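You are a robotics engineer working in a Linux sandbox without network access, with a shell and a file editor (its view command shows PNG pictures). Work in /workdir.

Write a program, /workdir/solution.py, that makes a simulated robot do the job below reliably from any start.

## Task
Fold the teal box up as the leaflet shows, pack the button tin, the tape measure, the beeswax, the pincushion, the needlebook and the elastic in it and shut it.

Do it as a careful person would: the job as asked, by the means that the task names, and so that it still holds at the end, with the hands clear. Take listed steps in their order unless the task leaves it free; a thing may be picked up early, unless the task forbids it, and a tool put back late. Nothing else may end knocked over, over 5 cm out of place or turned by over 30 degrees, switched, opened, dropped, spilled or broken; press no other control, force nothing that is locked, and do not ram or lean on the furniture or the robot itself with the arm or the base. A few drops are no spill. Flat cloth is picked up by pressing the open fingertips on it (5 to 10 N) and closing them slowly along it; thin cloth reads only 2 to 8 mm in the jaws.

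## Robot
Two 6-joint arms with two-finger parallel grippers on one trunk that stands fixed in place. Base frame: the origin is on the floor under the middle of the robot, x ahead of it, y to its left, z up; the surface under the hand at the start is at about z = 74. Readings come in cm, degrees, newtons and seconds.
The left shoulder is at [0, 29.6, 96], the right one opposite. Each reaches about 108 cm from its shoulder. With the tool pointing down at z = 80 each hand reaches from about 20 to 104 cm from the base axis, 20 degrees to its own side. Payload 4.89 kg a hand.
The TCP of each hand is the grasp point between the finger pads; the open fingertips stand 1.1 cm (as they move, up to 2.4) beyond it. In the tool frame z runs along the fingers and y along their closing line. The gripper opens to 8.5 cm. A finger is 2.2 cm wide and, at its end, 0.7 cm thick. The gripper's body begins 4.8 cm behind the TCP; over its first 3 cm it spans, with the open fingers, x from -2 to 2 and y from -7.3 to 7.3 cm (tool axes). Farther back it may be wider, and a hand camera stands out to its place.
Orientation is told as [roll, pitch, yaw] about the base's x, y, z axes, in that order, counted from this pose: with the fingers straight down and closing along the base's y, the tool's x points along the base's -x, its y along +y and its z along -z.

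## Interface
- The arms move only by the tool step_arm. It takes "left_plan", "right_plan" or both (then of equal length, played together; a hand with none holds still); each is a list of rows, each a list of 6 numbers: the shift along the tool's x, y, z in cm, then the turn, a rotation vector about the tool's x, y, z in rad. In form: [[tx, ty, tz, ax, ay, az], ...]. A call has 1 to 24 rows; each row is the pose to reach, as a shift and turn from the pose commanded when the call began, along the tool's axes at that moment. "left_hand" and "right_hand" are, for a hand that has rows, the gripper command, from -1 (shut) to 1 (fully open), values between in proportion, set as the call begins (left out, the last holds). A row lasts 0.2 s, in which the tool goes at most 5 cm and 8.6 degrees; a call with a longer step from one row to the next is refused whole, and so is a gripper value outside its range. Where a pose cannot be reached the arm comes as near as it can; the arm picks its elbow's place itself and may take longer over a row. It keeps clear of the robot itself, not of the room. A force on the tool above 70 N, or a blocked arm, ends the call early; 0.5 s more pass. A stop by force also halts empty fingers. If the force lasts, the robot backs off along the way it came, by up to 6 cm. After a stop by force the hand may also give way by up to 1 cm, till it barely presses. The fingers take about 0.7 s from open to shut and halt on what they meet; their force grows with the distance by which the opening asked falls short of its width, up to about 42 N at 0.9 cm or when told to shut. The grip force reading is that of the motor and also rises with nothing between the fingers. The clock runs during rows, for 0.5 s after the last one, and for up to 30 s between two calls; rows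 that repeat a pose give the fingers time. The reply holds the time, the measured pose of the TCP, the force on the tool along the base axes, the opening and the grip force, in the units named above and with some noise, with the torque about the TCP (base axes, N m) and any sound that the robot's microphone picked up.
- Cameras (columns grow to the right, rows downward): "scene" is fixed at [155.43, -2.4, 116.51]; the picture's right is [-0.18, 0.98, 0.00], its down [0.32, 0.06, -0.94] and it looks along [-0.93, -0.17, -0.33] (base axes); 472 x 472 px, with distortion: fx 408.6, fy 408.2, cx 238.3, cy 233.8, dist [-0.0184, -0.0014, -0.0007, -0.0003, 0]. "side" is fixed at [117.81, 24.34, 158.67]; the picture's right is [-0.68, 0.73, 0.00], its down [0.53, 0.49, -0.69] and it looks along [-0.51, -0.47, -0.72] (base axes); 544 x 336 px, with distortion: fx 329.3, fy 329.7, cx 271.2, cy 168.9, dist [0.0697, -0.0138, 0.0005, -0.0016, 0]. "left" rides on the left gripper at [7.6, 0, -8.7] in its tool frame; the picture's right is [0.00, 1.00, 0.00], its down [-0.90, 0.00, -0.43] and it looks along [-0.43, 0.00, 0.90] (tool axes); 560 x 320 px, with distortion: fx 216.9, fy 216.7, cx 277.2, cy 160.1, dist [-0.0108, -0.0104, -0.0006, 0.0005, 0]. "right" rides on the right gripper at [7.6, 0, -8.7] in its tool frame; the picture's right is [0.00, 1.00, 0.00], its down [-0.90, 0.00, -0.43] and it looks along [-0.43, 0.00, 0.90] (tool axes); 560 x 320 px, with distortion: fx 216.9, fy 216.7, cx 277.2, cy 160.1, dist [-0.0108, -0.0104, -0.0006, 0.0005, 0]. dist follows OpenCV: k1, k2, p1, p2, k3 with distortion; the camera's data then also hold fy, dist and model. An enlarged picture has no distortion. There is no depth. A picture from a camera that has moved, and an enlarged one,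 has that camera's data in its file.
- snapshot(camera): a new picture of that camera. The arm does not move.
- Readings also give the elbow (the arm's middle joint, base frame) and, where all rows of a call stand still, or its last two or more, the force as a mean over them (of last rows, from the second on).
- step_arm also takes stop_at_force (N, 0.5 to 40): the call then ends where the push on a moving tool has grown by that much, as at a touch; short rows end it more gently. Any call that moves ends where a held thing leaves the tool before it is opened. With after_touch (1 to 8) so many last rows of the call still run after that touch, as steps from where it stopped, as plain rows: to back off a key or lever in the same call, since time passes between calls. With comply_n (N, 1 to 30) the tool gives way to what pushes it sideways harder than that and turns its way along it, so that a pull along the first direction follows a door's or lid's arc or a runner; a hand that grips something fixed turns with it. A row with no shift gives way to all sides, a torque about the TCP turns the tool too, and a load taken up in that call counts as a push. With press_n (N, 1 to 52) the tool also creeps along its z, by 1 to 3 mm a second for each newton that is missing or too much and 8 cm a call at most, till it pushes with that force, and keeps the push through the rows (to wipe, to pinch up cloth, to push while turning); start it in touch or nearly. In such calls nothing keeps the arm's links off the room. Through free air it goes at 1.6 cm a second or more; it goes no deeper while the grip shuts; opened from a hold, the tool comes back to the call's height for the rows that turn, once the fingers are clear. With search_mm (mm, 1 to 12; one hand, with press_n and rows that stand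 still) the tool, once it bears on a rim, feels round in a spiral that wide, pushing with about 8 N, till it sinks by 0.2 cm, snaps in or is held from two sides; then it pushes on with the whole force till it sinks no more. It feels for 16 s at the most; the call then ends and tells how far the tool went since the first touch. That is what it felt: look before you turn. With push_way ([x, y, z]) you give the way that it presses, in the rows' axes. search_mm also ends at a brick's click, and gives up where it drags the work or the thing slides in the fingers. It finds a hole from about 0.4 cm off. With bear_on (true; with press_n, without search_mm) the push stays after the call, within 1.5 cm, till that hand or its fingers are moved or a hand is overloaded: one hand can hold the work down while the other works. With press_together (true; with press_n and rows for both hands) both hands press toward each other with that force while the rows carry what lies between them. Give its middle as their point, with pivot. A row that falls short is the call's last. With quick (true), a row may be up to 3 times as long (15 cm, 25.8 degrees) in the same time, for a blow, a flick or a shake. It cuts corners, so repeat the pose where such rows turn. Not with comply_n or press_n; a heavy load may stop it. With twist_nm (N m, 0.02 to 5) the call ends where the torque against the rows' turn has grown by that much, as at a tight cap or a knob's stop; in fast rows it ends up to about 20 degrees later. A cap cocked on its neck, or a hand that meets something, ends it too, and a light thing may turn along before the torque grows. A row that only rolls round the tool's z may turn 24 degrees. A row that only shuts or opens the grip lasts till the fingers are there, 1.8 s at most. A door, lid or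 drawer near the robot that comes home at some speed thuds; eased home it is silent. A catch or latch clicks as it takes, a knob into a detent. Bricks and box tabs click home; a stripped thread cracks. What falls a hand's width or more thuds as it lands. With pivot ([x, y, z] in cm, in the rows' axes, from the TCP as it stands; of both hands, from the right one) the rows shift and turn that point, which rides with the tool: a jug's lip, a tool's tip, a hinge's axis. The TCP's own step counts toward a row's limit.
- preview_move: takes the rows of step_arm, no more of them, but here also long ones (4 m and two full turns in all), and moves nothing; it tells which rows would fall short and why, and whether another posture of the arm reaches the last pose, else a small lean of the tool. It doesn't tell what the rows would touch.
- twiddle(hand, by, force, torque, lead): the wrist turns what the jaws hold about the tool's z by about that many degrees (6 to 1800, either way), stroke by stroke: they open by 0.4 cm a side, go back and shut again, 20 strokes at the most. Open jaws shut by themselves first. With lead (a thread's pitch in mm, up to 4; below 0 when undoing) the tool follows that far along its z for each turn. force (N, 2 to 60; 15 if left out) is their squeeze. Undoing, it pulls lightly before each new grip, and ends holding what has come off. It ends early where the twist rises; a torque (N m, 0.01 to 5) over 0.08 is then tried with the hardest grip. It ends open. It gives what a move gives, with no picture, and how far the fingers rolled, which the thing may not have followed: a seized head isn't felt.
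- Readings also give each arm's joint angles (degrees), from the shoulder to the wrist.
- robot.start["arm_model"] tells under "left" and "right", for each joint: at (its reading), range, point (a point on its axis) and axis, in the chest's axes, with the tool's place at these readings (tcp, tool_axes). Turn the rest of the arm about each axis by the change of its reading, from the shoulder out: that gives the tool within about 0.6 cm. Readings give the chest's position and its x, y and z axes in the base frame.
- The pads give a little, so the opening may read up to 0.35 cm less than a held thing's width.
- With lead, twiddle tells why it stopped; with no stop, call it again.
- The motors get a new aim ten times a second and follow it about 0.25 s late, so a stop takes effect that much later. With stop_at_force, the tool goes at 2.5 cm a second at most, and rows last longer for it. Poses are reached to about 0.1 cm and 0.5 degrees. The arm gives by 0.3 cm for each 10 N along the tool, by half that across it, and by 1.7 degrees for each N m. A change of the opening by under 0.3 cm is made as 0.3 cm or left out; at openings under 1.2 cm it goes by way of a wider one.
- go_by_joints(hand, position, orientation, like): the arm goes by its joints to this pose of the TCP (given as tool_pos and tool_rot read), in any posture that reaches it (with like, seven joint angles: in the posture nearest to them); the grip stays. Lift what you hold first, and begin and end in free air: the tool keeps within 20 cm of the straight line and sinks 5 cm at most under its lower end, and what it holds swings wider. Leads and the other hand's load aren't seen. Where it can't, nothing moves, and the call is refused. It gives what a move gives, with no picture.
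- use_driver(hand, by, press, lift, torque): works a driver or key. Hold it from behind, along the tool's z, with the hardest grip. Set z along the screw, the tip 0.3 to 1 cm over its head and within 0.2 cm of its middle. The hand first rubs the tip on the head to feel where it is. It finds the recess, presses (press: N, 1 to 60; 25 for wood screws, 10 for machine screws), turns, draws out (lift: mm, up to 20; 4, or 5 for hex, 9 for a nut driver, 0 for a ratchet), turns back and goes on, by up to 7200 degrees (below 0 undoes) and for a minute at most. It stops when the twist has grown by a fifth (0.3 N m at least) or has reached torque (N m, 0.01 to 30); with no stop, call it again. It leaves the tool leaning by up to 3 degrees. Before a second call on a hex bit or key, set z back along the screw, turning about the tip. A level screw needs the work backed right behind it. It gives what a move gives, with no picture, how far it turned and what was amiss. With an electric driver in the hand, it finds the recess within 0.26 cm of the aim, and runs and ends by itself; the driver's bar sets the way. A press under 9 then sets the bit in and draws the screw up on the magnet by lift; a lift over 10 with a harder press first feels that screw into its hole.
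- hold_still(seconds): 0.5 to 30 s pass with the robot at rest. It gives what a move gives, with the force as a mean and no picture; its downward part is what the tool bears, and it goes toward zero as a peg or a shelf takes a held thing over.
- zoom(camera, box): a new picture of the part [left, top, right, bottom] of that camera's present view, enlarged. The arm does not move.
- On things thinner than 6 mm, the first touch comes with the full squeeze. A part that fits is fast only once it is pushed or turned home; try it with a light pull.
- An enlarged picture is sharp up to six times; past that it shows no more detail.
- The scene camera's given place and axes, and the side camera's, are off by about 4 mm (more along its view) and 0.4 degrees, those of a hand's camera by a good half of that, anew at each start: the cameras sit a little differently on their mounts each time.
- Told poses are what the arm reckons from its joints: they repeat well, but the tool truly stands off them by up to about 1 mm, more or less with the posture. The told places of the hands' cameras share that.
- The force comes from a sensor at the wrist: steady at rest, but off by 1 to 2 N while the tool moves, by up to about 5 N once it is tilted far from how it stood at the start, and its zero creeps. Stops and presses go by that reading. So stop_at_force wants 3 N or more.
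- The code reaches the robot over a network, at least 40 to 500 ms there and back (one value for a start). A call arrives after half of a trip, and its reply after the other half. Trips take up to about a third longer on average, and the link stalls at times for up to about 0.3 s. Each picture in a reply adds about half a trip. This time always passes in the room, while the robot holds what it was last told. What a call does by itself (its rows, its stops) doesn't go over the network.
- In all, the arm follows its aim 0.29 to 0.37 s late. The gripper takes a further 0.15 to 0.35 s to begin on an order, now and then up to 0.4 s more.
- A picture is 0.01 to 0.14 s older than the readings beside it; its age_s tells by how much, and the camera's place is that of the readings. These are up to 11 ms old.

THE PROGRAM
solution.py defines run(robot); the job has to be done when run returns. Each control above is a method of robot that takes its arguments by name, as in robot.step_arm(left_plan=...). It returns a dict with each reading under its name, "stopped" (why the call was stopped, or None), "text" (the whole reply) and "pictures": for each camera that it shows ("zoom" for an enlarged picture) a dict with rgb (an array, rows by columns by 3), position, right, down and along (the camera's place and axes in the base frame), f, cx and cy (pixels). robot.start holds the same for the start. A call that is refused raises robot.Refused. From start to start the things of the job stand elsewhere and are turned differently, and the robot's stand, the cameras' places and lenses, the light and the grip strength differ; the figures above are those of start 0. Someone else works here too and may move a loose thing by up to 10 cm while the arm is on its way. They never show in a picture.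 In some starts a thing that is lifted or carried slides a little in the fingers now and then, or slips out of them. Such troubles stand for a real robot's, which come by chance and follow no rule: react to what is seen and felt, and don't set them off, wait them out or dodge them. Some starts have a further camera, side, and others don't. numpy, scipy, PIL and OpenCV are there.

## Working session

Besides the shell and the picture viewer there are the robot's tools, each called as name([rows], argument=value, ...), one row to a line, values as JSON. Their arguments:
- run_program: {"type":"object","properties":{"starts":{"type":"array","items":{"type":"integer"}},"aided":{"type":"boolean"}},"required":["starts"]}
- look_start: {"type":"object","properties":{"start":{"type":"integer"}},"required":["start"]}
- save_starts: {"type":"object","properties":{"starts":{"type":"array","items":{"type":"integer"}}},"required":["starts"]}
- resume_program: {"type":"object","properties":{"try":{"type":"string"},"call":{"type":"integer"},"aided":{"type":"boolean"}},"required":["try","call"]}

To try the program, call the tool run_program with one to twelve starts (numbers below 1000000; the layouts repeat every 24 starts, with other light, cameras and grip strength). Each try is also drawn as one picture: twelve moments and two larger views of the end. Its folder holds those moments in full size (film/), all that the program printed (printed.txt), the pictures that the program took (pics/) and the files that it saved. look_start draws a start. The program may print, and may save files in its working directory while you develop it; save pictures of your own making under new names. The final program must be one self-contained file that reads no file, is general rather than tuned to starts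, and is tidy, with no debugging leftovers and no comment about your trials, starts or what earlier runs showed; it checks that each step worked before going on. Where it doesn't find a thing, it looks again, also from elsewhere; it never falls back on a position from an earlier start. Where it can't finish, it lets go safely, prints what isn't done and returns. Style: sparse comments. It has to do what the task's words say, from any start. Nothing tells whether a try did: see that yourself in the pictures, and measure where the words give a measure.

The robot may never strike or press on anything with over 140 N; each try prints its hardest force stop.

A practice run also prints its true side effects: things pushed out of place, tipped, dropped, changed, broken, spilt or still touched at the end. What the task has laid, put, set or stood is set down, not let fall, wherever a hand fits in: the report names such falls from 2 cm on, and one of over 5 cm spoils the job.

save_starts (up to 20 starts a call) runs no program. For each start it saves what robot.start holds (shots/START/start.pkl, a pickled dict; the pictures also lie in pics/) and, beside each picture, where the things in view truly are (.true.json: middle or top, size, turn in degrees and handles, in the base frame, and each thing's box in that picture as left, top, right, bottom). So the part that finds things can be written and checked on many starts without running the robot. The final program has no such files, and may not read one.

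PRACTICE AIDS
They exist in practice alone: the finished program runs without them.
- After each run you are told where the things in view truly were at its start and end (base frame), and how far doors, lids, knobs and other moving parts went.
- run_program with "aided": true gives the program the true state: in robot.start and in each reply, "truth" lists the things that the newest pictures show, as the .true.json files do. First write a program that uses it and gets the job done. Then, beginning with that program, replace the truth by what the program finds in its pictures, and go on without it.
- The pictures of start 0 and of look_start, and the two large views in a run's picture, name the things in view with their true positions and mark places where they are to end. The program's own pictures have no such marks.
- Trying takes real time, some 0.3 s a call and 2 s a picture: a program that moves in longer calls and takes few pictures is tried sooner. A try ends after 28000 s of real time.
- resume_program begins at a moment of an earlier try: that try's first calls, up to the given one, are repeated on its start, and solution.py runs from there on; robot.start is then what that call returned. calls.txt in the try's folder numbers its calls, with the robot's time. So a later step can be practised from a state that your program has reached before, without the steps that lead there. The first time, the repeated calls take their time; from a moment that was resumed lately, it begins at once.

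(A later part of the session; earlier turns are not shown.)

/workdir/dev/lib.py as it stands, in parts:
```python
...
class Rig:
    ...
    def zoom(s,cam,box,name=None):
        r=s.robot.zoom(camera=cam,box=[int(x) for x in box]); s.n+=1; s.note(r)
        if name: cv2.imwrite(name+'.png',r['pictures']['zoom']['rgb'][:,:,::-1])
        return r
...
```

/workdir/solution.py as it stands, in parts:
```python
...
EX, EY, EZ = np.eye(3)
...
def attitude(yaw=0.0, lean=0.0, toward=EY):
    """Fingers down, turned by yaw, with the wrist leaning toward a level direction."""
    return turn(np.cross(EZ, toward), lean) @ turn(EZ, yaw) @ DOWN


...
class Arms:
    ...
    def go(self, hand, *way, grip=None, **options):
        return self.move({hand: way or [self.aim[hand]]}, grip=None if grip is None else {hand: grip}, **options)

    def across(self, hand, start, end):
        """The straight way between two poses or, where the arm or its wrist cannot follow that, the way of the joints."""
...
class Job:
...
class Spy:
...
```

run_program(starts=[65,113,6,11,12,15,16,18,19,20], aided=true)

```text
start 65: the program ran to its end; ended at 878 s after 386 calls; force stops 0; side effects: none; picture: runs/057_start65/film.png
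truly, at the start (base frame, cm): teal box middle [60.7, 26.5, 74.3], turned 103.0 degrees; button tin middle [101.1, 43.1, 75.9], turned -135.0 degrees; teal box inside top [60.5, 26.5, 74.4], turned 103.0 degrees; tape measure middle [88.4, 43.1, 75.8], turned -135.0 degrees; beeswax middle [88.4, 55.9, 75.8], turned -135.0 degrees; pincushion middle [94.8, 36.8, 75.9], turned -135.0 degrees; needlebook middle [94.8, 49.5, 75.8], turned -131.0 degrees; elastic middle [82.0, 49.5, 75.8], turned -138.0 degrees; helicopter leaflet middle [75.6, -7.7, 87.3], turned 45.0 degrees; teal box left back ear middle [52.6, 12.0, 74.3], turned to 0.0 degrees (shut 90.0, open 0.0); teal box left side middle [63.5, 14.5, 74.3], turned to -0.0 degrees (shut 90.0, open 0.0); teal box left lid wing middle [41.4, 10.4, 74.3], turned to 0.0 degrees (shut 90.0, open 0.0); teal box back wall middle [49.7, 23.9, 74.3], turned to -0.0 degrees (shut 90.0, open 0.0); teal box left front ear middle [74.5, 17.1, 74.3], turned to -0.0 degrees (shut 90.0, open 0.0); teal box lid middle [39.2, 21.5, 74.3], turned to -0.0 degrees (shut 90.0, open 0.0); teal box right side middle [57.9, 38.5, 74.3], turned to 0.0 degrees (shut 90.0, open 0.0)
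truly, at the end (base frame, cm): teal box middle [52.3, 28.6, 74.3], turned 136.0 degrees; button tin middle [50.9, 34.8, 75.4], turned -58.0 degrees; teal box inside top [52.1, 28.5, 74.4], turned 136.0 degrees; tape measure middle [52.0, 28.7, 75.3], turned -100.0 degrees; beeswax middle [57.3, 25.3, 75.3], turned -164.0 degrees; pincushion middle [56.8, 30.8, 75.4], turned -92.0 degrees; needlebook middle [45.9, 29.0, 75.3], turned 95.0 degrees; elastic middle [52.2, 22.8, 75.3], turned -138.0 degrees; teal box right back ear middle [41.6, 27.3, 76.9], turned to 89.5 degrees (shut 90.0, open 0.0); teal box lid middle [51.8, 28.1, 79.2], turned to 94.5 degrees (shut 90.0, open 0.0); teal box right lid wing middle [45.3, 34.7, 77.2], turned to 89.6 degrees (shut 90.0, open 0.0); teal box back wall middle [46.2, 22.4, 76.9], turned to 87.8 degrees (shut 90.0, open 0.0); teal box right side middle [45.4, 35.4, 76.9], turned to 90.3 degrees (shut 90.0, open 0.0); teal box left back ear middle [51.2, 18.0, 76.9], turned to 89.5 degrees (shut 90.0, open 0.0); teal box left lid wing middle [58.3, 22.1, 77.2], turned to 99.2 degrees (shut 90.0, open 0.0); teal box wall top middle [58.1, 34.6, 79.5], turned to 94.8 degrees (shut 90.0, open 0.0)
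truly, parts that move: teal box left back ear turns from 90 (shut) to 0 (open) degrees: 0 at the start, -39 to 168.2 on the way, 89.5 at the end; teal box left side turns from 90 (shut) to 0 (open) degrees: -0 at the start, -0 to 149.7 on the way, 90.8 at the end; teal box left lid wing turns from 90 (shut) to 0 (open) degrees: 0 at the start, 0 to 168.7 on the way, 99.2 at the end; teal box back wall turns from 90 (shut) to 0 (open) degrees: -0 at the start, -0 to 90.5 on the way, 87.8 at the end; teal box left front ear turns from 90 (shut) to 0 (open) degrees: -0 at the start, -39 to 172 on the way, 89.6 at the end; teal box lid turns from 90 (shut) to 0 (open) degrees: -0 at the start, -0.7 to 94.5 on the way, 94.5 at the end; teal box right side turns from 90 (shut) to 0 (open) degrees: 0 at the start, 0 to 153 on the way, 90.3 at the end; teal box right lid wing turns from 90 (shut) to 0 (open) degrees: 0 at the start, -0.1 to 165.7 on the way, 89.6 at the end
END

start 113: the program ran to its end; ended at 871 s after 370 calls; force stops 0; side effects: none; picture: runs/057_start113/film.png
truly, at the start (base frame, cm): teal box middle [60.7, 26.5, 74.3], turned 103.0 degrees; button tin middle [101.1, 43.2, 75.9], turned -135.0 degrees; teal box inside top [60.5, 26.5, 74.4], turned 103.0 degrees; tape measure middle [88.4, 43.2, 75.8], turned -135.0 degrees; beeswax middle [88.4, 55.9, 75.8], turned -135.0 degrees; pincushion middle [94.7, 36.8, 75.9], turned -135.0 degrees; needlebook middle [94.8, 49.5, 75.8], turned -131.0 degrees; elastic middle [82.0, 49.5, 75.8], turned -138.0 degrees; teal box right back ear middle [46.9, 35.9, 74.3], turned to 0.0 degrees (shut 90.0, open 0.0); teal box right side middle [57.9, 38.5, 74.3], turned to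 0.0 degrees (shut 90.0, open 0.0); teal box right lid wing middle [36.3, 32.3, 74.3], turned to 0.0 degrees (shut 90.0, open 0.0); teal box left lid wing middle [41.4, 10.4, 74.3], turned to 0.0 degrees (shut 90.0, open 0.0); teal box left back ear middle [52.6, 12.0, 74.3], turned to 0.0 degrees (shut 90.0, open 0.0); teal box right front ear middle [68.8, 41.1, 74.3], turned to -0.0 degrees (shut 90.0, open 0.0); teal box back wall middle [49.7, 23.9, 74.3], turned to -0.0 degrees (shut 90.0, open 0.0); teal box lid middle [39.2, 21.5, 74.3], turned to -0.0 degrees (shut 90.0, open 0.0)
truly, at the end (base frame, cm): teal box middle [52.2, 28.2, 74.3], turned 134.0 degrees; button tin middle [51.0, 34.7, 75.4], turned -60.0 degrees; teal box inside top [52.1, 28.1, 74.4], turned 134.0 degrees; tape measure middle [51.9, 28.4, 75.3], turned -102.0 degrees; beeswax middle [57.0, 24.6, 75.3], turned -167.0 degrees; pincushion middle [56.7, 30.3, 75.4], turned -94.0 degrees; needlebook middle [45.6, 28.9, 75.3], turned 93.0 degrees; elastic middle [51.7, 22.5, 75.3], turned -139.0 degrees; teal box right back ear middle [41.5, 27.3, 76.9], turned to 89.5 degrees (shut 90.0, open 0.0); teal box lid middle [51.7, 27.7, 79.4], turned to 93.3 degrees (shut 90.0, open 0.0); teal box right lid wing middle [45.5, 34.6, 77.4], turned to 89.5 degrees (shut 90.0, open 0.0); teal box back wall middle [45.8, 22.2, 76.9], turned to 87.7 degrees (shut 90.0, open 0.0); teal box right side middle [45.5, 35.2, 76.9], turned to 90.3 degrees (shut 90.0, open 0.0); teal box left back ear middle [50.8, 17.6, 76.9], turned to 89.5 degrees (shut 90.0, open 0.0); teal box left lid wing middle [58.0, 21.5, 77.4], turned to 98.8 degrees (shut 90.0, open 0.0); teal box left side middle [58.8,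 21.2, 76.9], turned to 90.0 degrees (shut 90.0, open 0.0)
truly, parts that move: teal box right back ear turns from 90 (shut) to 0 (open) degrees: 0 at the start, -69.6 to 166.9 on the way, 89.5 at the end; teal box right side turns from 90 (shut) to 0 (open) degrees: 0 at the start, 0 to 158.2 on the way, 90.3 at the end; teal box right lid wing turns from 90 (shut) to 0 (open) degrees: 0 at the start, -0.1 to 166.3 on the way, 89.5 at the end; teal box left lid wing turns from 90 (shut) to 0 (open) degrees: 0 at the start, 0 to 167.3 on the way, 98.8 at the end; teal box left back ear turns from 90 (shut) to 0 (open) degrees: 0 at the start, -53.3 to 168.6 on the way, 89.5 at the end; teal box right front ear turns from 90 (shut) to 0 (open) degrees: -0 at the start, -69.6 to 166.8 on the way, 89.6 at the end; teal box back wall turns from 90 (shut) to 0 (open) degrees: -0 at the start, -0 to 90.5 on the way, 87.7 at the end; teal box lid turns from 90 (shut) to 0 (open) degrees: -0 at the start, -4.5 to 93.3 on the way, 93.3 at the end
END

start 6: the program ran to its end; ended at 826 s after 357 calls; force stops 0; side effects: none; picture: runs/057_start6/film.png
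truly, at the start (base frame, cm): teal box middle [62.8, -22.0, 74.3], turned 105.0 degrees; button tin middle [102.0, -36.0, 75.9], turned -180.0 degrees; teal box inside top [62.7, -22.0, 74.4], turned 105.0 degrees; tape measure middle [93.0, -27.0, 75.8], turned -180.0 degrees; beeswax middle [102.0, -18.0, 75.8], turned -180.0 degrees; pincushion middle [93.0, -36.0, 75.9], turned -180.0 degrees; needlebook middle [102.0, -27.0, 75.8], turned -176.0 degrees; elastic middle [93.0, -18.0, 75.8], turned 177.0 degrees; helicopter leaflet middle [48.0, -53.9, 87.3], turned 0.0 degrees; teal box left lid wing middle [44.1, -38.7, 74.3], turned to 0.0 degrees (shut 90.0, open 0.0); teal box left back ear middle [55.2, -36.8, 74.3], turned to 0.0 degrees (shut 90.0, open 0.0); teal box lid middle [41.5, -27.8, 74.3], turned to 0.0 degrees (shut 90.0, open 0.0); teal box back wall middle [51.9, -24.9, 74.3], turned to -0.0 degrees (shut 90.0, open 0.0); teal box lid flap middle [31.5, -30.5, 74.3], turned to 0.0 degrees (shut 90.0, open 0.0); teal box left side middle [66.1, -33.9, 74.3], turned to 0.0 degrees (shut 90.0, open 0.0); teal box right lid wing middle [38.2, -17.0, 74.3], turned to 0.0 degrees (shut 90.0, open 0.0)
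truly, at the end (base frame, cm): teal box middle [60.1, -14.6, 74.3], turned 91.0 degrees; button tin middle [63.7, -20.0, 75.4], turned 172.0 degrees; teal box inside top [59.9, -14.6, 74.4], turned 91.0 degrees; tape measure middle [60.2, -14.8, 75.3], turned 177.0 degrees; beeswax middle [61.2, -8.6, 75.3], turned -128.0 degrees; pincushion middle [64.8, -12.7, 75.4], turned -126.0 degrees; needlebook middle [56.2, -19.4, 75.3], turned 42.0 degrees; elastic middle [55.8, -10.8, 75.3], turned -176.0 degrees; teal box left back ear middle [51.8, -21.4, 76.9], turned to 89.5 degrees (shut 90.0, open 0.0); teal box lid middle [59.4, -14.6, 79.3], turned to 94.3 degrees (shut 90.0, open 0.0); teal box left lid wing middle [59.8, -23.8, 77.2], turned to 90.1 degrees (shut 90.0, open 0.0); teal box back wall middle [51.3, -14.7, 76.9], turned to 87.8 degrees (shut 90.0, open 0.0); teal box left side middle [60.2, -24.2, 76.9], turned to 90.2 degrees (shut 90.0, open 0.0); teal box right back ear middle [51.6, -8.0, 76.9], turned to 89.5 degrees (shut 90.0, open 0.0); teal box wall top middle [68.4, -14.4, 79.5], turned to 94.8 degrees (shut 90.0, open 0.0); teal box left front ear middle [68.5, -21.1, 76.9], turned to 89.6 degrees (shut 90.0, open 0.0)
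truly, parts that move: teal box left lid wing turns from 90 (shut) to 0 (open) degrees: 0 at the start, 0 to 170.6 on the way, 90.1 at the end; teal box left back ear turns from 90 (shut) to 0 (open) degrees: 0 at the start, -73.3 to 166.6 on the way, 89.5 at the end; teal box lid turns from 90 (shut) to 0 (open) degrees: 0 at the start, -1.8 to 94.3 on the way, 94.3 at the end; teal box back wall turns from 90 (shut) to 0 (open) degrees: -0 at the start, -0.1 to 90.5 on the way, 87.8 at the end; teal box lid flap turns from 90 (shut) to 0 (open) degrees: 0 at the start, 0 to 106.8 on the way, 85.5 at the end; teal box left side turns from 90 (shut) to 0 (open) degrees: 0 at the start, 0 to 159.4 on the way, 90.2 at the end; teal box right lid wing turns from 90 (shut) to 0 (open) degrees: 0 at the start, -3.7 to 167.6 on the way, 95.8 at the end; teal box right side turns from 90 (shut) to 0 (open) degrees: 0 at the start, -1.3 to 151.5 on the way, 90.5 at the end
END

start 11: the program ran to its end; ended at 759 s after 346 calls; force stops 0; side effects: none; picture: runs/057_start11/film.png
truly, at the start (base frame, cm): teal box middle [65.0, -25.2, 74.3], turned 106.0 degrees; button tin middle [102.0, -36.0, 75.9], turned 180.0 degrees; teal box inside top [64.8, -25.3, 74.5], turned 106.0 degrees; tape measure middle [93.0, -27.0, 75.8], turned 180.0 degrees; beeswax middle [102.0, -18.0, 75.8], turned 180.0 degrees; pincushion middle [93.0, -36.0, 75.9], turned 180.0 degrees; needlebook middle [102.0, -27.1, 75.8], turned -176.0 degrees; elastic middle [93.0, -18.0, 75.8], turned 177.0 degrees; helicopter leaflet middle [48.0, -53.9, 87.3], turned 0.0 degrees; teal box left lid wing middle [46.6, -42.4, 74.4], turned to 0.1 degrees (shut 90.0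, open 0.0); teal box lid middle [43.8, -31.5, 74.4], turned to 0.0 degrees (shut 90.0, open 0.0); teal box left back ear middle [57.7, -40.2, 74.4], turned to 0.0 degrees (shut 90.0, open 0.0); teal box back wall middle [54.1, -28.4, 74.4], turned to 0.1 degrees (shut 90.0, open 0.0); teal box lid flap middle [33.8, -34.4, 74.4], turned to -0.0 degrees (shut 90.0, open 0.0); teal box right side middle [61.5, -13.4, 74.3], turned to 0.1 degrees (shut 90.0, open 0.0); teal box right lid wing middle [40.3, -20.7, 74.3], turned to 0.0 degrees (shut 90.0, open 0.0)
truly, at the end (base frame, cm): teal box middle [60.3, -14.4, 74.3], turned 91.0 degrees; button tin middle [63.9, -19.7, 75.4], turned 162.0 degrees; teal box inside top [60.2, -14.4, 74.4], turned 91.0 degrees; tape measure middle [60.4, -14.8, 75.3], turned 178.0 degrees; beeswax middle [61.5, -8.6, 75.3], turned -127.0 degrees; pincushion middle [65.1, -12.7, 75.4], turned -139.0 degrees; needlebook middle [56.4, -19.6, 75.3], turned 42.0 degrees; elastic middle [55.9, -10.8, 75.3], turned -178.0 degrees; teal box left back ear middle [52.1, -21.3, 76.9], turned to 89.5 degrees (shut 90.0, open 0.0); teal box lid middle [59.6, -14.5, 79.6], turned to 92.3 degrees (shut 90.0, open 0.0); teal box left lid wing middle [60.1, -23.6, 77.5], turned to 89.9 degrees (shut 90.0, open 0.0); teal box back wall middle [51.6, -14.6, 76.9], turned to 87.6 degrees (shut 90.0, open 0.0); teal box left side middle [60.5, -24.1, 76.9], turned to 90.6 degrees (shut 90.0, open 0.0); teal box right back ear middle [51.9, -7.9, 76.9], turned to 89.5 degrees (shut 90.0, open 0.0); teal box wall top middle [68.7, -14.3, 79.6], turned to 91.4 degrees (shut 90.0, open 0.0); teal box left front ear middle [68.8, -21.0, 76.9], turned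 to 89.6 degrees (shut 90.0, open 0.0)
truly, parts that move: teal box left lid wing turns from 90 (shut) to 0 (open) degrees: 0.1 at the start, 0.1 to 164.1 on the way, 89.9 at the end; teal box lid turns from 90 (shut) to 0 (open) degrees: 0 at the start, -2 to 92.3 on the way, 92.3 at the end; teal box left back ear turns from 90 (shut) to 0 (open) degrees: 0 at the start, -50.7 to 168.3 on the way, 89.5 at the end; teal box back wall turns from 90 (shut) to 0 (open) degrees: 0.1 at the start, -0.1 to 90.5 on the way, 87.6 at the end; teal box lid flap turns from 90 (shut) to 0 (open) degrees: -0 at the start, -0 to 100.4 on the way, 87.3 at the end; teal box right side turns from 90 (shut) to 0 (open) degrees: 0.1 at the start, -1 to 151.9 on the way, 90.5 at the end; teal box right lid wing turns from 90 (shut) to 0 (open) degrees: 0 at the start, -2.3 to 164.9 on the way, 93.8 at the end; teal box right back ear turns from 90 (shut) to 0 (open) degrees: 0 at the start, -47.8 to 168 on the way, 89.5 at the end
END

start 12: the program ran to its end; ended at 741 s after 337 calls; force stops 0; side effects: none; picture: runs/057_start12/film.png
truly, at the start (base frame, cm): teal box middle [61.9, -18.3, 74.3], turned 67.0 degrees; button tin middle [102.0, -31.0, 75.9], turned 180.0 degrees; teal box inside top [61.7, -18.3, 74.4], turned 67.0 degrees; tape measure middle [93.0, -22.0, 75.8], turned 180.0 degrees; beeswax middle [102.0, -13.0, 75.8], turned 180.0 degrees; pincushion middle [93.0, -31.0, 75.9], turned 180.0 degrees; needlebook middle [102.0, -22.1, 75.8], turned -176.0 degrees; elastic middle [93.0, -13.0, 75.8], turned 177.0 degrees; helicopter leaflet middle [48.0, -48.9, 87.3], turned 0.0 degrees; teal box left front ear middle [67.6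, -34.0, 74.3], turned to -0.0 degrees (shut 90.0, open 0.0); lower rotor middle [62.5, -62.3, 74.7], turned 0.0 degrees; teal box left side middle [57.2, -29.7, 74.3], turned to 0.0 degrees (shut 90.0, open 0.0); teal box right lid wing middle [45.4, 0.7, 74.3], turned to 0.0 degrees (shut 90.0, open 0.0); box leaflet middle [91.5, -48.6, 87.3], turned 179.0 degrees; teal box right back ear middle [56.2, -2.7, 74.3], turned to 0.0 degrees (shut 90.0, open 0.0); helicopter frame middle [56.5, -68.5, 75.8], turned 0.0 degrees
truly, at the end (base frame, cm): teal box middle [60.0, -9.4, 74.3], turned 90.0 degrees; button tin middle [63.5, -14.4, 75.4], turned -179.0 degrees; teal box inside top [59.9, -9.4, 74.4], turned 90.0 degrees; tape measure middle [60.1, -9.8, 75.3], turned 176.0 degrees; beeswax middle [61.2, -3.5, 75.3], turned -132.0 degrees; pincushion middle [64.7, -7.7, 75.4], turned -124.0 degrees; needlebook middle [55.9, -14.4, 75.3], turned 41.0 degrees; elastic middle [55.7, -5.6, 75.3], turned -176.0 degrees; teal box left back ear middle [51.7, -16.1, 76.9], turned to 89.5 degrees (shut 90.0, open 0.0); teal box lid middle [59.3, -9.4, 79.5], turned to 93.0 degrees (shut 90.0, open 0.0); teal box left lid wing middle [59.6, -18.6, 77.4], turned to 90.2 degrees (shut 90.0, open 0.0); teal box back wall middle [51.3, -9.3, 76.9], turned to 87.7 degrees (shut 90.0, open 0.0); teal box left side middle [60.0, -19.0, 76.9], turned to 90.1 degrees (shut 90.0, open 0.0); teal box right back ear middle [51.7, -2.6, 76.9], turned to 89.5 degrees (shut 90.0, open 0.0); teal box wall top middle [68.4, -9.4, 79.6], turned to 93.3 degrees (shut 90.0, open 0.0); teal box left front ear middle [68.3, -16.1, 76.9], turned to 89.6 degrees (shut 90.0, open 0.0)
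truly, parts that move: teal box left front ear turns from 90 (shut) to 0 (open) degrees: -0 at the start, -53.3 to 169.3 on the way, 89.6 at the end; teal box left side turns from 90 (shut) to 0 (open) degrees: 0 at the start, 0 to 153.4 on the way, 90.1 at the end; teal box right lid wing turns from 90 (shut) to 0 (open) degrees: 0 at the start, -1.6 to 167.2 on the way, 95.1 at the end; teal box right back ear turns from 90 (shut) to 0 (open) degrees: 0 at the start, -42.6 to 170.2 on the way, 89.5 at the end; teal box right side turns from 90 (shut) to 0 (open) degrees: 0 at the start, -1.2 to 150.5 on the way, 90.1 at the end; teal box back wall turns from 90 (shut) to 0 (open) degrees: -0 at the start, -0.1 to 90.5 on the way, 87.7 at the end; teal box lid turns from 90 (shut) to 0 (open) degrees: 0 at the start, -2.4 to 93 on the way, 93 at the end; teal box lid flap turns from 90 (shut) to 0 (open) degrees: 0 at the start, 0 to 101 on the way, 86.7 at the end
END

start 15: the program ran to its end; ended at 946 s after 355 calls; force stops 0; side effects: none; picture: runs/057_start15/film.png
truly, at the start (base frame, cm): teal box middle [58.1, -23.8, 74.4], turned 83.0 degrees; button tin middle [102.0, -31.0, 75.9], turned -180.0 degrees; teal box inside top [57.9, -23.8, 74.5], turned 83.0 degrees; tape measure middle [93.0, -22.0, 75.8], turned -180.0 degrees; beeswax middle [102.0, -13.0, 75.8], turned -180.0 degrees; pincushion middle [93.0, -31.0, 75.9], turned -180.0 degrees; needlebook middle [102.0, -22.0, 75.8], turned -176.0 degrees; elastic middle [93.0, -13.0, 75.8], turned 177.0 degrees; helicopter leaflet middle [48.0, -48.9, 87.3], turned 0.0 degrees; teal box left side middle [56.6, -36.1, 74.4], turned to 0.2 degrees (shut 90.0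, open 0.0); teal box left back ear middle [45.4, -34.7, 74.4], turned to 0.0 degrees (shut 90.0, open 0.0); teal box left front ear middle [67.8, -37.4, 74.4], turned to 0.0 degrees (shut 90.0, open 0.0); lower rotor middle [62.5, -62.3, 74.7], turned 0.0 degrees; teal box back wall middle [46.8, -22.5, 74.3], turned to -0.0 degrees (shut 90.0, open 0.0); teal box front wall middle [69.3, -25.2, 74.4], turned to -0.0 degrees (shut 90.0, open 0.0); teal box left lid wing middle [34.4, -32.4, 74.4], turned to 0.0 degrees (shut 90.0, open 0.0)
truly, at the end (base frame, cm): teal box middle [60.1, -9.4, 74.3], turned 90.0 degrees; button tin middle [63.2, -14.5, 75.4], turned 180.0 degrees; teal box inside top [60.0, -9.4, 74.4], turned 90.0 degrees; tape measure middle [60.1, -9.6, 75.3], turned 174.0 degrees; beeswax middle [61.2, -3.5, 75.3], turned -131.0 degrees; pincushion middle [64.6, -7.5, 75.4], turned -127.0 degrees; needlebook middle [56.0, -14.5, 75.3], turned 43.0 degrees; elastic middle [55.8, -5.6, 75.3], turned -177.0 degrees; teal box left back ear middle [51.8, -16.2, 76.9], turned to 89.5 degrees (shut 90.0, open 0.0); teal box lid middle [59.4, -9.4, 79.4], turned to 93.8 degrees (shut 90.0, open 0.0); teal box left lid wing middle [59.8, -18.6, 77.3], turned to 90.6 degrees (shut 90.0, open 0.0); teal box back wall middle [51.4, -9.5, 76.9], turned to 87.7 degrees (shut 90.0, open 0.0); teal box left side middle [60.2, -19.1, 76.9], turned to 90.6 degrees (shut 90.0, open 0.0); teal box right back ear middle [51.7, -2.8, 76.9], turned to 89.5 degrees (shut 90.0, open 0.0); teal box wall top middle [68.5, -9.4, 79.6], turned to 92.1 degrees (shut 90.0, open 0.0); teal box left front ear middle [68.5, -16.1, 76.9], turned to 89.6 degrees (shut 90.0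, open 0.0)
truly, parts that move: teal box left side turns from 90 (shut) to 0 (open) degrees: 0.2 at the start, 0.2 to 157.5 on the way, 90.6 at the end; teal box left back ear turns from 90 (shut) to 0 (open) degrees: 0 at the start, -67 to 167.3 on the way, 89.5 at the end; teal box left front ear turns from 90 (shut) to 0 (open) degrees: 0 at the start, -67.1 to 168.1 on the way, 89.6 at the end; teal box back wall turns from 90 (shut) to 0 (open) degrees: -0 at the start, -0.1 to 90.5 on the way, 87.7 at the end; teal box front wall turns from 90 (shut) to 0 (open) degrees: -0 at the start, -0 to 90.6 on the way, 89.5 at the end; teal box left lid wing turns from 90 (shut) to 0 (open) degrees: 0 at the start, 0 to 167.1 on the way, 90.6 at the end; teal box right back ear turns from 90 (shut) to 0 (open) degrees: 0 at the start, -50 to 168.3 on the way, 89.5 at the end; teal box right side turns from 90 (shut) to 0 (open) degrees: 0 at the start, -1.5 to 152.4 on the way, 89.4 at the end
END

start 16: the program ran to its end; ended at 804 s after 332 calls; force stops 0; side effects: none; picture: runs/057_start16/film.png
truly, at the start (base frame, cm): teal box middle [59.9, -21.2, 74.3], turned 73.0 degrees; button tin middle [102.0, -31.0, 75.9], turned -180.0 degrees; teal box inside top [59.8, -21.2, 74.4], turned 73.0 degrees; tape measure middle [93.0, -22.0, 75.8], turned -180.0 degrees; beeswax middle [102.0, -13.0, 75.8], turned -180.0 degrees; pincushion middle [93.0, -31.0, 75.9], turned -180.0 degrees; needlebook middle [102.0, -22.0, 75.8], turned -176.0 degrees; elastic middle [93.0, -13.0, 75.8], turned 177.0 degrees; helicopter leaflet middle [48.0, -48.9, 87.3], turned 0.0 degrees; teal box left side middle [56.4, -33.0, 74.3], turned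 to 0.0 degrees (shut 90.0, open 0.0); teal box left front ear middle [67.2, -36.2, 74.3], turned to 0.0 degrees (shut 90.0, open 0.0); teal box right back ear middle [52.6, -6.2, 74.3], turned to 0.0 degrees (shut 90.0, open 0.0); teal box right lid wing middle [41.6, -4.0, 74.3], turned to 0.0 degrees (shut 90.0, open 0.0); lower rotor middle [62.5, -62.3, 74.7], turned 0.0 degrees; teal box right side middle [63.4, -9.4, 74.3], turned to -0.0 degrees (shut 90.0, open 0.0); teal box left back ear middle [45.6, -29.8, 74.3], turned to 0.0 degrees (shut 90.0, open 0.0)
truly, at the end (base frame, cm): teal box middle [60.3, -9.6, 74.3], turned 90.0 degrees; button tin middle [63.4, -14.7, 75.4], turned -179.0 degrees; teal box inside top [60.1, -9.6, 74.4], turned 90.0 degrees; tape measure middle [60.2, -9.9, 75.3], turned 174.0 degrees; beeswax middle [61.4, -3.6, 75.3], turned -131.0 degrees; pincushion middle [64.9, -7.7, 75.4], turned -127.0 degrees; needlebook middle [56.2, -14.7, 75.3], turned 41.0 degrees; elastic middle [55.9, -5.8, 75.3], turned -176.0 degrees; teal box left back ear middle [52.0, -16.4, 76.9], turned to 89.5 degrees (shut 90.0, open 0.0); teal box lid middle [59.6, -9.6, 79.3], turned to 93.9 degrees (shut 90.0, open 0.0); teal box left lid wing middle [59.9, -18.8, 77.3], turned to 90.4 degrees (shut 90.0, open 0.0); teal box back wall middle [51.5, -9.6, 76.9], turned to 87.7 degrees (shut 90.0, open 0.0); teal box left side middle [60.3, -19.3, 76.9], turned to 89.5 degrees (shut 90.0, open 0.0); teal box right back ear middle [51.9, -2.9, 76.9], turned to 89.5 degrees (shut 90.0, open 0.0); teal box wall top middle [68.7, -9.6, 79.6], turned to 92.6 degrees (shut 90.0, open 0.0); teal box left front ear middle [68.7, -16.3, 76.9], turned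 to 89.6 degrees (shut 90.0, open 0.0)
truly, parts that move: teal box left side turns from 90 (shut) to 0 (open) degrees: 0 at the start, 0 to 155.8 on the way, 89.5 at the end; teal box left front ear turns from 90 (shut) to 0 (open) degrees: 0 at the start, -61.4 to 168.2 on the way, 89.6 at the end; teal box right back ear turns from 90 (shut) to 0 (open) degrees: 0 at the start, -42.2 to 168 on the way, 89.5 at the end; teal box right lid wing turns from 90 (shut) to 0 (open) degrees: 0 at the start, -1.9 to 167.3 on the way, 95.8 at the end; teal box right side turns from 90 (shut) to 0 (open) degrees: -0 at the start, -0.9 to 150.4 on the way, 89.3 at the end; teal box left back ear turns from 90 (shut) to 0 (open) degrees: 0 at the start, -61.4 to 166.4 on the way, 89.5 at the end; teal box back wall turns from 90 (shut) to 0 (open) degrees: 0 at the start, -0.1 to 90.5 on the way, 87.7 at the end; teal box lid turns from 90 (shut) to 0 (open) degrees: 0 at the start, -2.3 to 93.9 on the way, 93.9 at the end
END

start 18: the program ran to its end; ended at 860 s after 330 calls; force stops 0; side effects: none; picture: runs/057_start18/film.png
truly, at the start (base frame, cm): teal box middle [63.1, -26.1, 74.3], turned 89.0 degrees; button tin middle [102.0, -36.0, 75.9], turned -180.0 degrees; teal box inside top [63.0, -26.1, 74.4], turned 89.0 degrees; tape measure middle [93.0, -27.0, 75.8], turned -180.0 degrees; beeswax middle [102.0, -18.0, 75.8], turned -180.0 degrees; pincushion middle [93.0, -36.0, 75.9], turned -180.0 degrees; needlebook middle [102.0, -27.0, 75.8], turned -176.0 degrees; elastic middle [93.0, -18.0, 75.8], turned 177.0 degrees; helicopter leaflet middle [48.0, -53.9, 87.3], turned 0.0 degrees; teal box left back ear middle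 [51.6, -38.2, 74.3], turned to 0.0 degrees (shut 90.0, open 0.0); teal box left side middle [62.9, -38.5, 74.3], turned to 0.0 degrees (shut 90.0, open 0.0); teal box right back ear middle [52.1, -13.6, 74.3], turned to 0.0 degrees (shut 90.0, open 0.0); teal box right side middle [63.4, -13.8, 74.3], turned to 0.0 degrees (shut 90.0, open 0.0); teal box left lid wing middle [40.4, -37.0, 74.3], turned to 0.0 degrees (shut 90.0, open 0.0); teal box back wall middle [51.8, -25.9, 74.3], turned to -0.0 degrees (shut 90.0, open 0.0); teal box right lid wing middle [40.9, -14.4, 74.3], turned to 0.0 degrees (shut 90.0, open 0.0)
truly, at the end (base frame, cm): teal box middle [60.0, -14.3, 74.3], turned 91.0 degrees; button tin middle [63.6, -19.8, 75.4], turned 171.0 degrees; teal box inside top [59.8, -14.3, 74.4], turned 91.0 degrees; tape measure middle [59.9, -14.8, 75.3], turned 177.0 degrees; beeswax middle [60.9, -8.4, 75.3], turned -128.0 degrees; pincushion middle [64.5, -12.6, 75.4], turned -137.0 degrees; needlebook middle [55.8, -19.3, 75.3], turned 42.0 degrees; elastic middle [55.7, -10.6, 75.3], turned -176.0 degrees; teal box left back ear middle [51.7, -21.1, 76.9], turned to 89.5 degrees (shut 90.0, open 0.0); teal box lid middle [59.3, -14.3, 79.4], turned to 93.7 degrees (shut 90.0, open 0.0); teal box left lid wing middle [59.7, -23.5, 77.3], turned to 90.4 degrees (shut 90.0, open 0.0); teal box back wall middle [51.2, -14.4, 76.9], turned to 87.7 degrees (shut 90.0, open 0.0); teal box left side middle [60.1, -23.9, 76.9], turned to 90.2 degrees (shut 90.0, open 0.0); teal box right back ear middle [51.6, -7.6, 76.9], turned to 89.5 degrees (shut 90.0, open 0.0); teal box wall top middle [68.4, -14.2, 79.6], turned to 92.5 degrees (shut 90.0, open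 0.0); teal box left front ear middle [68.4, -20.9, 76.9], turned to 89.6 degrees (shut 90.0, open 0.0)
truly, parts that move: teal box left back ear turns from 90 (shut) to 0 (open) degrees: 0 at the start, -61.7 to 167.4 on the way, 89.5 at the end; teal box left side turns from 90 (shut) to 0 (open) degrees: 0 at the start, 0 to 155.9 on the way, 90.2 at the end; teal box right back ear turns from 90 (shut) to 0 (open) degrees: 0 at the start, -51.6 to 168.1 on the way, 89.5 at the end; teal box right side turns from 90 (shut) to 0 (open) degrees: 0 at the start, -1.2 to 152.9 on the way, 89.5 at the end; teal box left lid wing turns from 90 (shut) to 0 (open) degrees: 0 at the start, 0 to 170.5 on the way, 90.4 at the end; teal box back wall turns from 90 (shut) to 0 (open) degrees: -0 at the start, -0 to 90.5 on the way, 87.7 at the end; teal box right lid wing turns from 90 (shut) to 0 (open) degrees: 0 at the start, -4.3 to 166.8 on the way, 95.8 at the end; teal box right front ear turns from 90 (shut) to 0 (open) degrees: -0 at the start, -51.6 to 168.8 on the way, 89.6 at the end
END

start 19: the program ran to its end; ended at 803 s after 337 calls; force stops 0; side effects: none; picture: runs/057_start19/film.png
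truly, at the start (base frame, cm): teal box middle [65.0, -20.6, 74.3], turned 78.0 degrees; button tin middle [102.0, -31.0, 75.9], turned 180.0 degrees; teal box inside top [64.8, -20.6, 74.4], turned 78.0 degrees; tape measure middle [93.0, -22.0, 75.8], turned 180.0 degrees; beeswax middle [102.0, -13.0, 75.8], turned 180.0 degrees; pincushion middle [93.0, -31.0, 75.9], turned 180.0 degrees; needlebook middle [102.0, -22.1, 75.8], turned -176.0 degrees; elastic middle [93.0, -13.0, 75.8], turned 177.0 degrees; helicopter leaflet middle [48.0, -48.9, 87.3], turned 0.0 degrees; teal box right back ear middle [56.6, -6.2, 74.3], turned to 0.0 degrees (shut 90.0, open 0.0); teal box left side middle [62.3, -32.6, 74.3], turned to 0.0 degrees (shut 90.0, open 0.0); teal box right lid wing middle [45.4, -4.8, 74.3], turned to 0.0 degrees (shut 90.0, open 0.0); teal box left front ear middle [73.3, -35.0, 74.3], turned to -0.0 degrees (shut 90.0, open 0.0); teal box right side middle [67.6, -8.6, 74.3], turned to 0.0 degrees (shut 90.0, open 0.0); teal box left back ear middle [51.3, -30.2, 74.3], turned to 0.0 degrees (shut 90.0, open 0.0); box leaflet middle [91.5, -47.4, 87.3], turned -179.0 degrees
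truly, at the end (base frame, cm): teal box middle [60.3, -9.6, 74.3], turned 91.0 degrees; button tin middle [63.5, -14.7, 75.4], turned 175.0 degrees; teal box inside top [60.1, -9.6, 74.4], turned 91.0 degrees; tape measure middle [60.1, -9.9, 75.3], turned 175.0 degrees; beeswax middle [61.1, -3.7, 75.3], turned -129.0 degrees; pincushion middle [64.7, -7.7, 75.4], turned -126.0 degrees; needlebook middle [56.1, -14.7, 75.3], turned 42.0 degrees; elastic middle [56.0, -5.9, 75.3], turned -176.0 degrees; teal box left back ear middle [52.1, -16.5, 76.9], turned to 89.5 degrees (shut 90.0, open 0.0); teal box lid middle [59.6, -9.6, 79.3], turned to 93.8 degrees (shut 90.0, open 0.0); teal box left lid wing middle [60.0, -18.8, 77.3], turned to 90.2 degrees (shut 90.0, open 0.0); teal box back wall middle [51.5, -9.8, 76.9], turned to 87.7 degrees (shut 90.0, open 0.0); teal box left side middle [60.5, -19.3, 76.9], turned to 89.6 degrees (shut 90.0, open 0.0); teal box right back ear middle [51.9, -3.0, 76.9], turned to 89.5 degrees (shut 90.0, open 0.0); teal box wall top middle [68.7, -9.5, 79.6], turned to 91.4 degrees (shut 90.0, open 0.0); teal box left front ear middle [68.8, -16.2, 76.9], turned to 89.6 degrees (shut 90.0, open 0.0)
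truly, parts that move: teal box right back ear turns from 90 (shut) to 0 (open) degrees: 0 at the start, -44.3 to 167.5 on the way, 89.5 at the end; teal box left side turns from 90 (shut) to 0 (open) degrees: 0 at the start, 0 to 156.6 on the way, 89.6 at the end; teal box right lid wing turns from 90 (shut) to 0 (open) degrees: 0 at the start, -1.7 to 165.2 on the way, 94.6 at the end; teal box left front ear turns from 90 (shut) to 0 (open) degrees: -0 at the start, -64.1 to 167 on the way, 89.6 at the end; teal box right side turns from 90 (shut) to 0 (open) degrees: 0 at the start, -1.8 to 150.9 on the way, 89.3 at the end; teal box left back ear turns from 90 (shut) to 0 (open) degrees: 0 at the start, -64 to 166.3 on the way, 89.5 at the end; teal box back wall turns from 90 (shut) to 0 (open) degrees: -0 at the start, -0.1 to 90.5 on the way, 87.7 at the end; teal box lid turns from 90 (shut) to 0 (open) degrees: 0 at the start, -0.7 to 93.8 on the way, 93.8 at the end
END

start 20: the program ran to its end; ended at 807 s after 337 calls; force stops 0; side effects: none; picture: runs/057_start20/film.png
truly, at the start (base frame, cm): teal box middle [61.5, -12.4, 74.3], turned 71.0 degrees; button tin middle [102.0, -31.0, 75.9], turned -180.0 degrees; teal box inside top [61.4, -12.4, 74.4], turned 71.0 degrees; tape measure middle [93.0, -22.0, 75.8], turned -180.0 degrees; beeswax middle [102.0, -13.0, 75.8], turned -180.0 degrees; pincushion middle [93.0, -31.0, 75.9], turned -180.0 degrees; needlebook middle [102.0, -22.0, 75.8], turned -176.0 degrees; elastic middle [93.0, -13.0, 75.8], turned 177.0 degrees; helicopter leaflet middle [48.0, -48.9, 87.3], turned 0.0 degrees; lower rotor middle [62.5, -62.3, 74.7], turned 0.0 degrees; teal box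 left side middle [57.5, -24.1, 74.3], turned to 0.0 degrees (shut 90.0, open 0.0); teal box left front ear middle [68.2, -27.7, 74.3], turned to -0.0 degrees (shut 90.0, open 0.0); teal box right back ear middle [54.9, 2.9, 74.3], turned to 0.0 degrees (shut 90.0, open 0.0); helicopter frame middle [56.5, -68.5, 75.8], turned 0.0 degrees; teal box right lid wing middle [43.9, 5.5, 74.3], turned to 0.0 degrees (shut 90.0, open 0.0); teal box left back ear middle [46.9, -20.4, 74.3], turned to 0.0 degrees (shut 90.0, open 0.0)
truly, at the end (base frame, cm): teal box middle [60.3, -9.4, 74.3], turned 90.0 degrees; button tin middle [63.3, -14.7, 75.4], turned -180.0 degrees; teal box inside top [60.1, -9.4, 74.4], turned 90.0 degrees; tape measure middle [60.4, -9.7, 75.3], turned -161.0 degrees; beeswax middle [61.5, -3.5, 75.3], turned -135.0 degrees; pincushion middle [65.0, -7.5, 75.4], turned -128.0 degrees; needlebook middle [56.4, -14.2, 75.3], turned 41.0 degrees; elastic middle [56.0, -5.5, 75.3], turned -177.0 degrees; teal box left back ear middle [52.0, -16.2, 76.9], turned to 89.5 degrees (shut 90.0, open 0.0); teal box lid middle [59.6, -9.4, 79.4], turned to 93.2 degrees (shut 90.0, open 0.0); teal box left lid wing middle [59.9, -18.6, 77.4], turned to 90.0 degrees (shut 90.0, open 0.0); teal box back wall middle [51.5, -9.4, 76.9], turned to 87.7 degrees (shut 90.0, open 0.0); teal box left side middle [60.3, -19.1, 76.9], turned to 89.5 degrees (shut 90.0, open 0.0); teal box right back ear middle [52.0, -2.7, 76.9], turned to 89.5 degrees (shut 90.0, open 0.0); teal box wall top middle [68.7, -9.4, 79.6], turned to 92.7 degrees (shut 90.0, open 0.0); teal box left front ear middle [68.7, -16.2, 76.9], turned to 89.6 degrees (shut 90.0, open 0.0)
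truly, parts that move: teal box left side turns from 90 (shut) to 0 (open) degrees: 0 at the start, 0 to 154.6 on the way, 89.5 at the end; teal box left front ear turns from 90 (shut) to 0 (open) degrees: -0 at the start, -57.4 to 168 on the way, 89.6 at the end; teal box right back ear turns from 90 (shut) to 0 (open) degrees: 0 at the start, -49.5 to 167.4 on the way, 89.5 at the end; teal box right lid wing turns from 90 (shut) to 0 (open) degrees: 0 at the start, -1.9 to 165.2 on the way, 94.2 at the end; teal box left back ear turns from 90 (shut) to 0 (open) degrees: 0 at the start, -57.3 to 165.7 on the way, 89.5 at the end; teal box back wall turns from 90 (shut) to 0 (open) degrees: -0 at the start, -0.1 to 90.5 on the way, 87.7 at the end; teal box right side turns from 90 (shut) to 0 (open) degrees: -0 at the start, -1.7 to 152.3 on the way, 89.5 at the end; teal box lid turns from 90 (shut) to 0 (open) degrees: -0 at the start, -2.1 to 93.2 on the way, 93.2 at the end
END
```

```bash
cd /workdir && cp dev/job.py dev/job_057.py; for d in runs/057_*; do echo == $d $(grep -v '^[0-9]\|click\|left the tool\|The box is' $d/log.txt | cut -c1-110 | head -5); done; grep -h 'click' runs/057_*/log.txt | sed 's/.*heard/heard/' | sort | uniq -c; grep -h DISAG runs/05[67]_*/log.txt | head; grep -h 'thud' runs/05[67]_*/log.txt | head -3
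```

```text
== runs/057_start11
== runs/057_start113
== runs/057_start12
== runs/057_start15
== runs/057_start16
== runs/057_start18
== runs/057_start19
== runs/057_start20 pack the tape measure: it is not where it was
== runs/057_start6
== runs/057_start65 pack the elastic: it is not where it was pack the elastic: it is not where it was
     10 heard: click, click']
```

```bash
cd /workdir && cat > dev/x7.py <<'P'
def run(robot):
    job=Job(Spy(robot)); arms=job.arms
    R=attitude(90,62,EY)
    arms.go('right',*arms.across('right',arms.aim['right'],(np.array([84,-17,101.]),attitude(90,48,EY))))
    r=robot.snapshot(camera='right'); cv2.imwrite('leaf0.png',r['pictures']['right']['rgb'][:,:,::-1])
    r=robot.zoom(camera='scene',box=[0,170,215,330]); cv2.imwrite('leaf1.png',r['pictures']['zoom']['rgb'][:,:,::-1])
P
grep -il leaflet runs/00[0-9]*/solution.py | head -3; ls runs/001*/ runs/002*/ runs/002*/pics runs/003*/pics 2>/dev/null | head -60; ls dev/*.png *.png 2>/dev/null
```

```text
runs/002_start1/:
pics

runs/002_start1/pics:
000_left.json
000_left.png
000_right.json
000_right.png
000_scene.json
000_scene.png
000_side.json
000_side.png
dev/a.png
dev/b.png
dev/l1.png
dev/l2.png
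dev/m0.png
dev/m1.png
```

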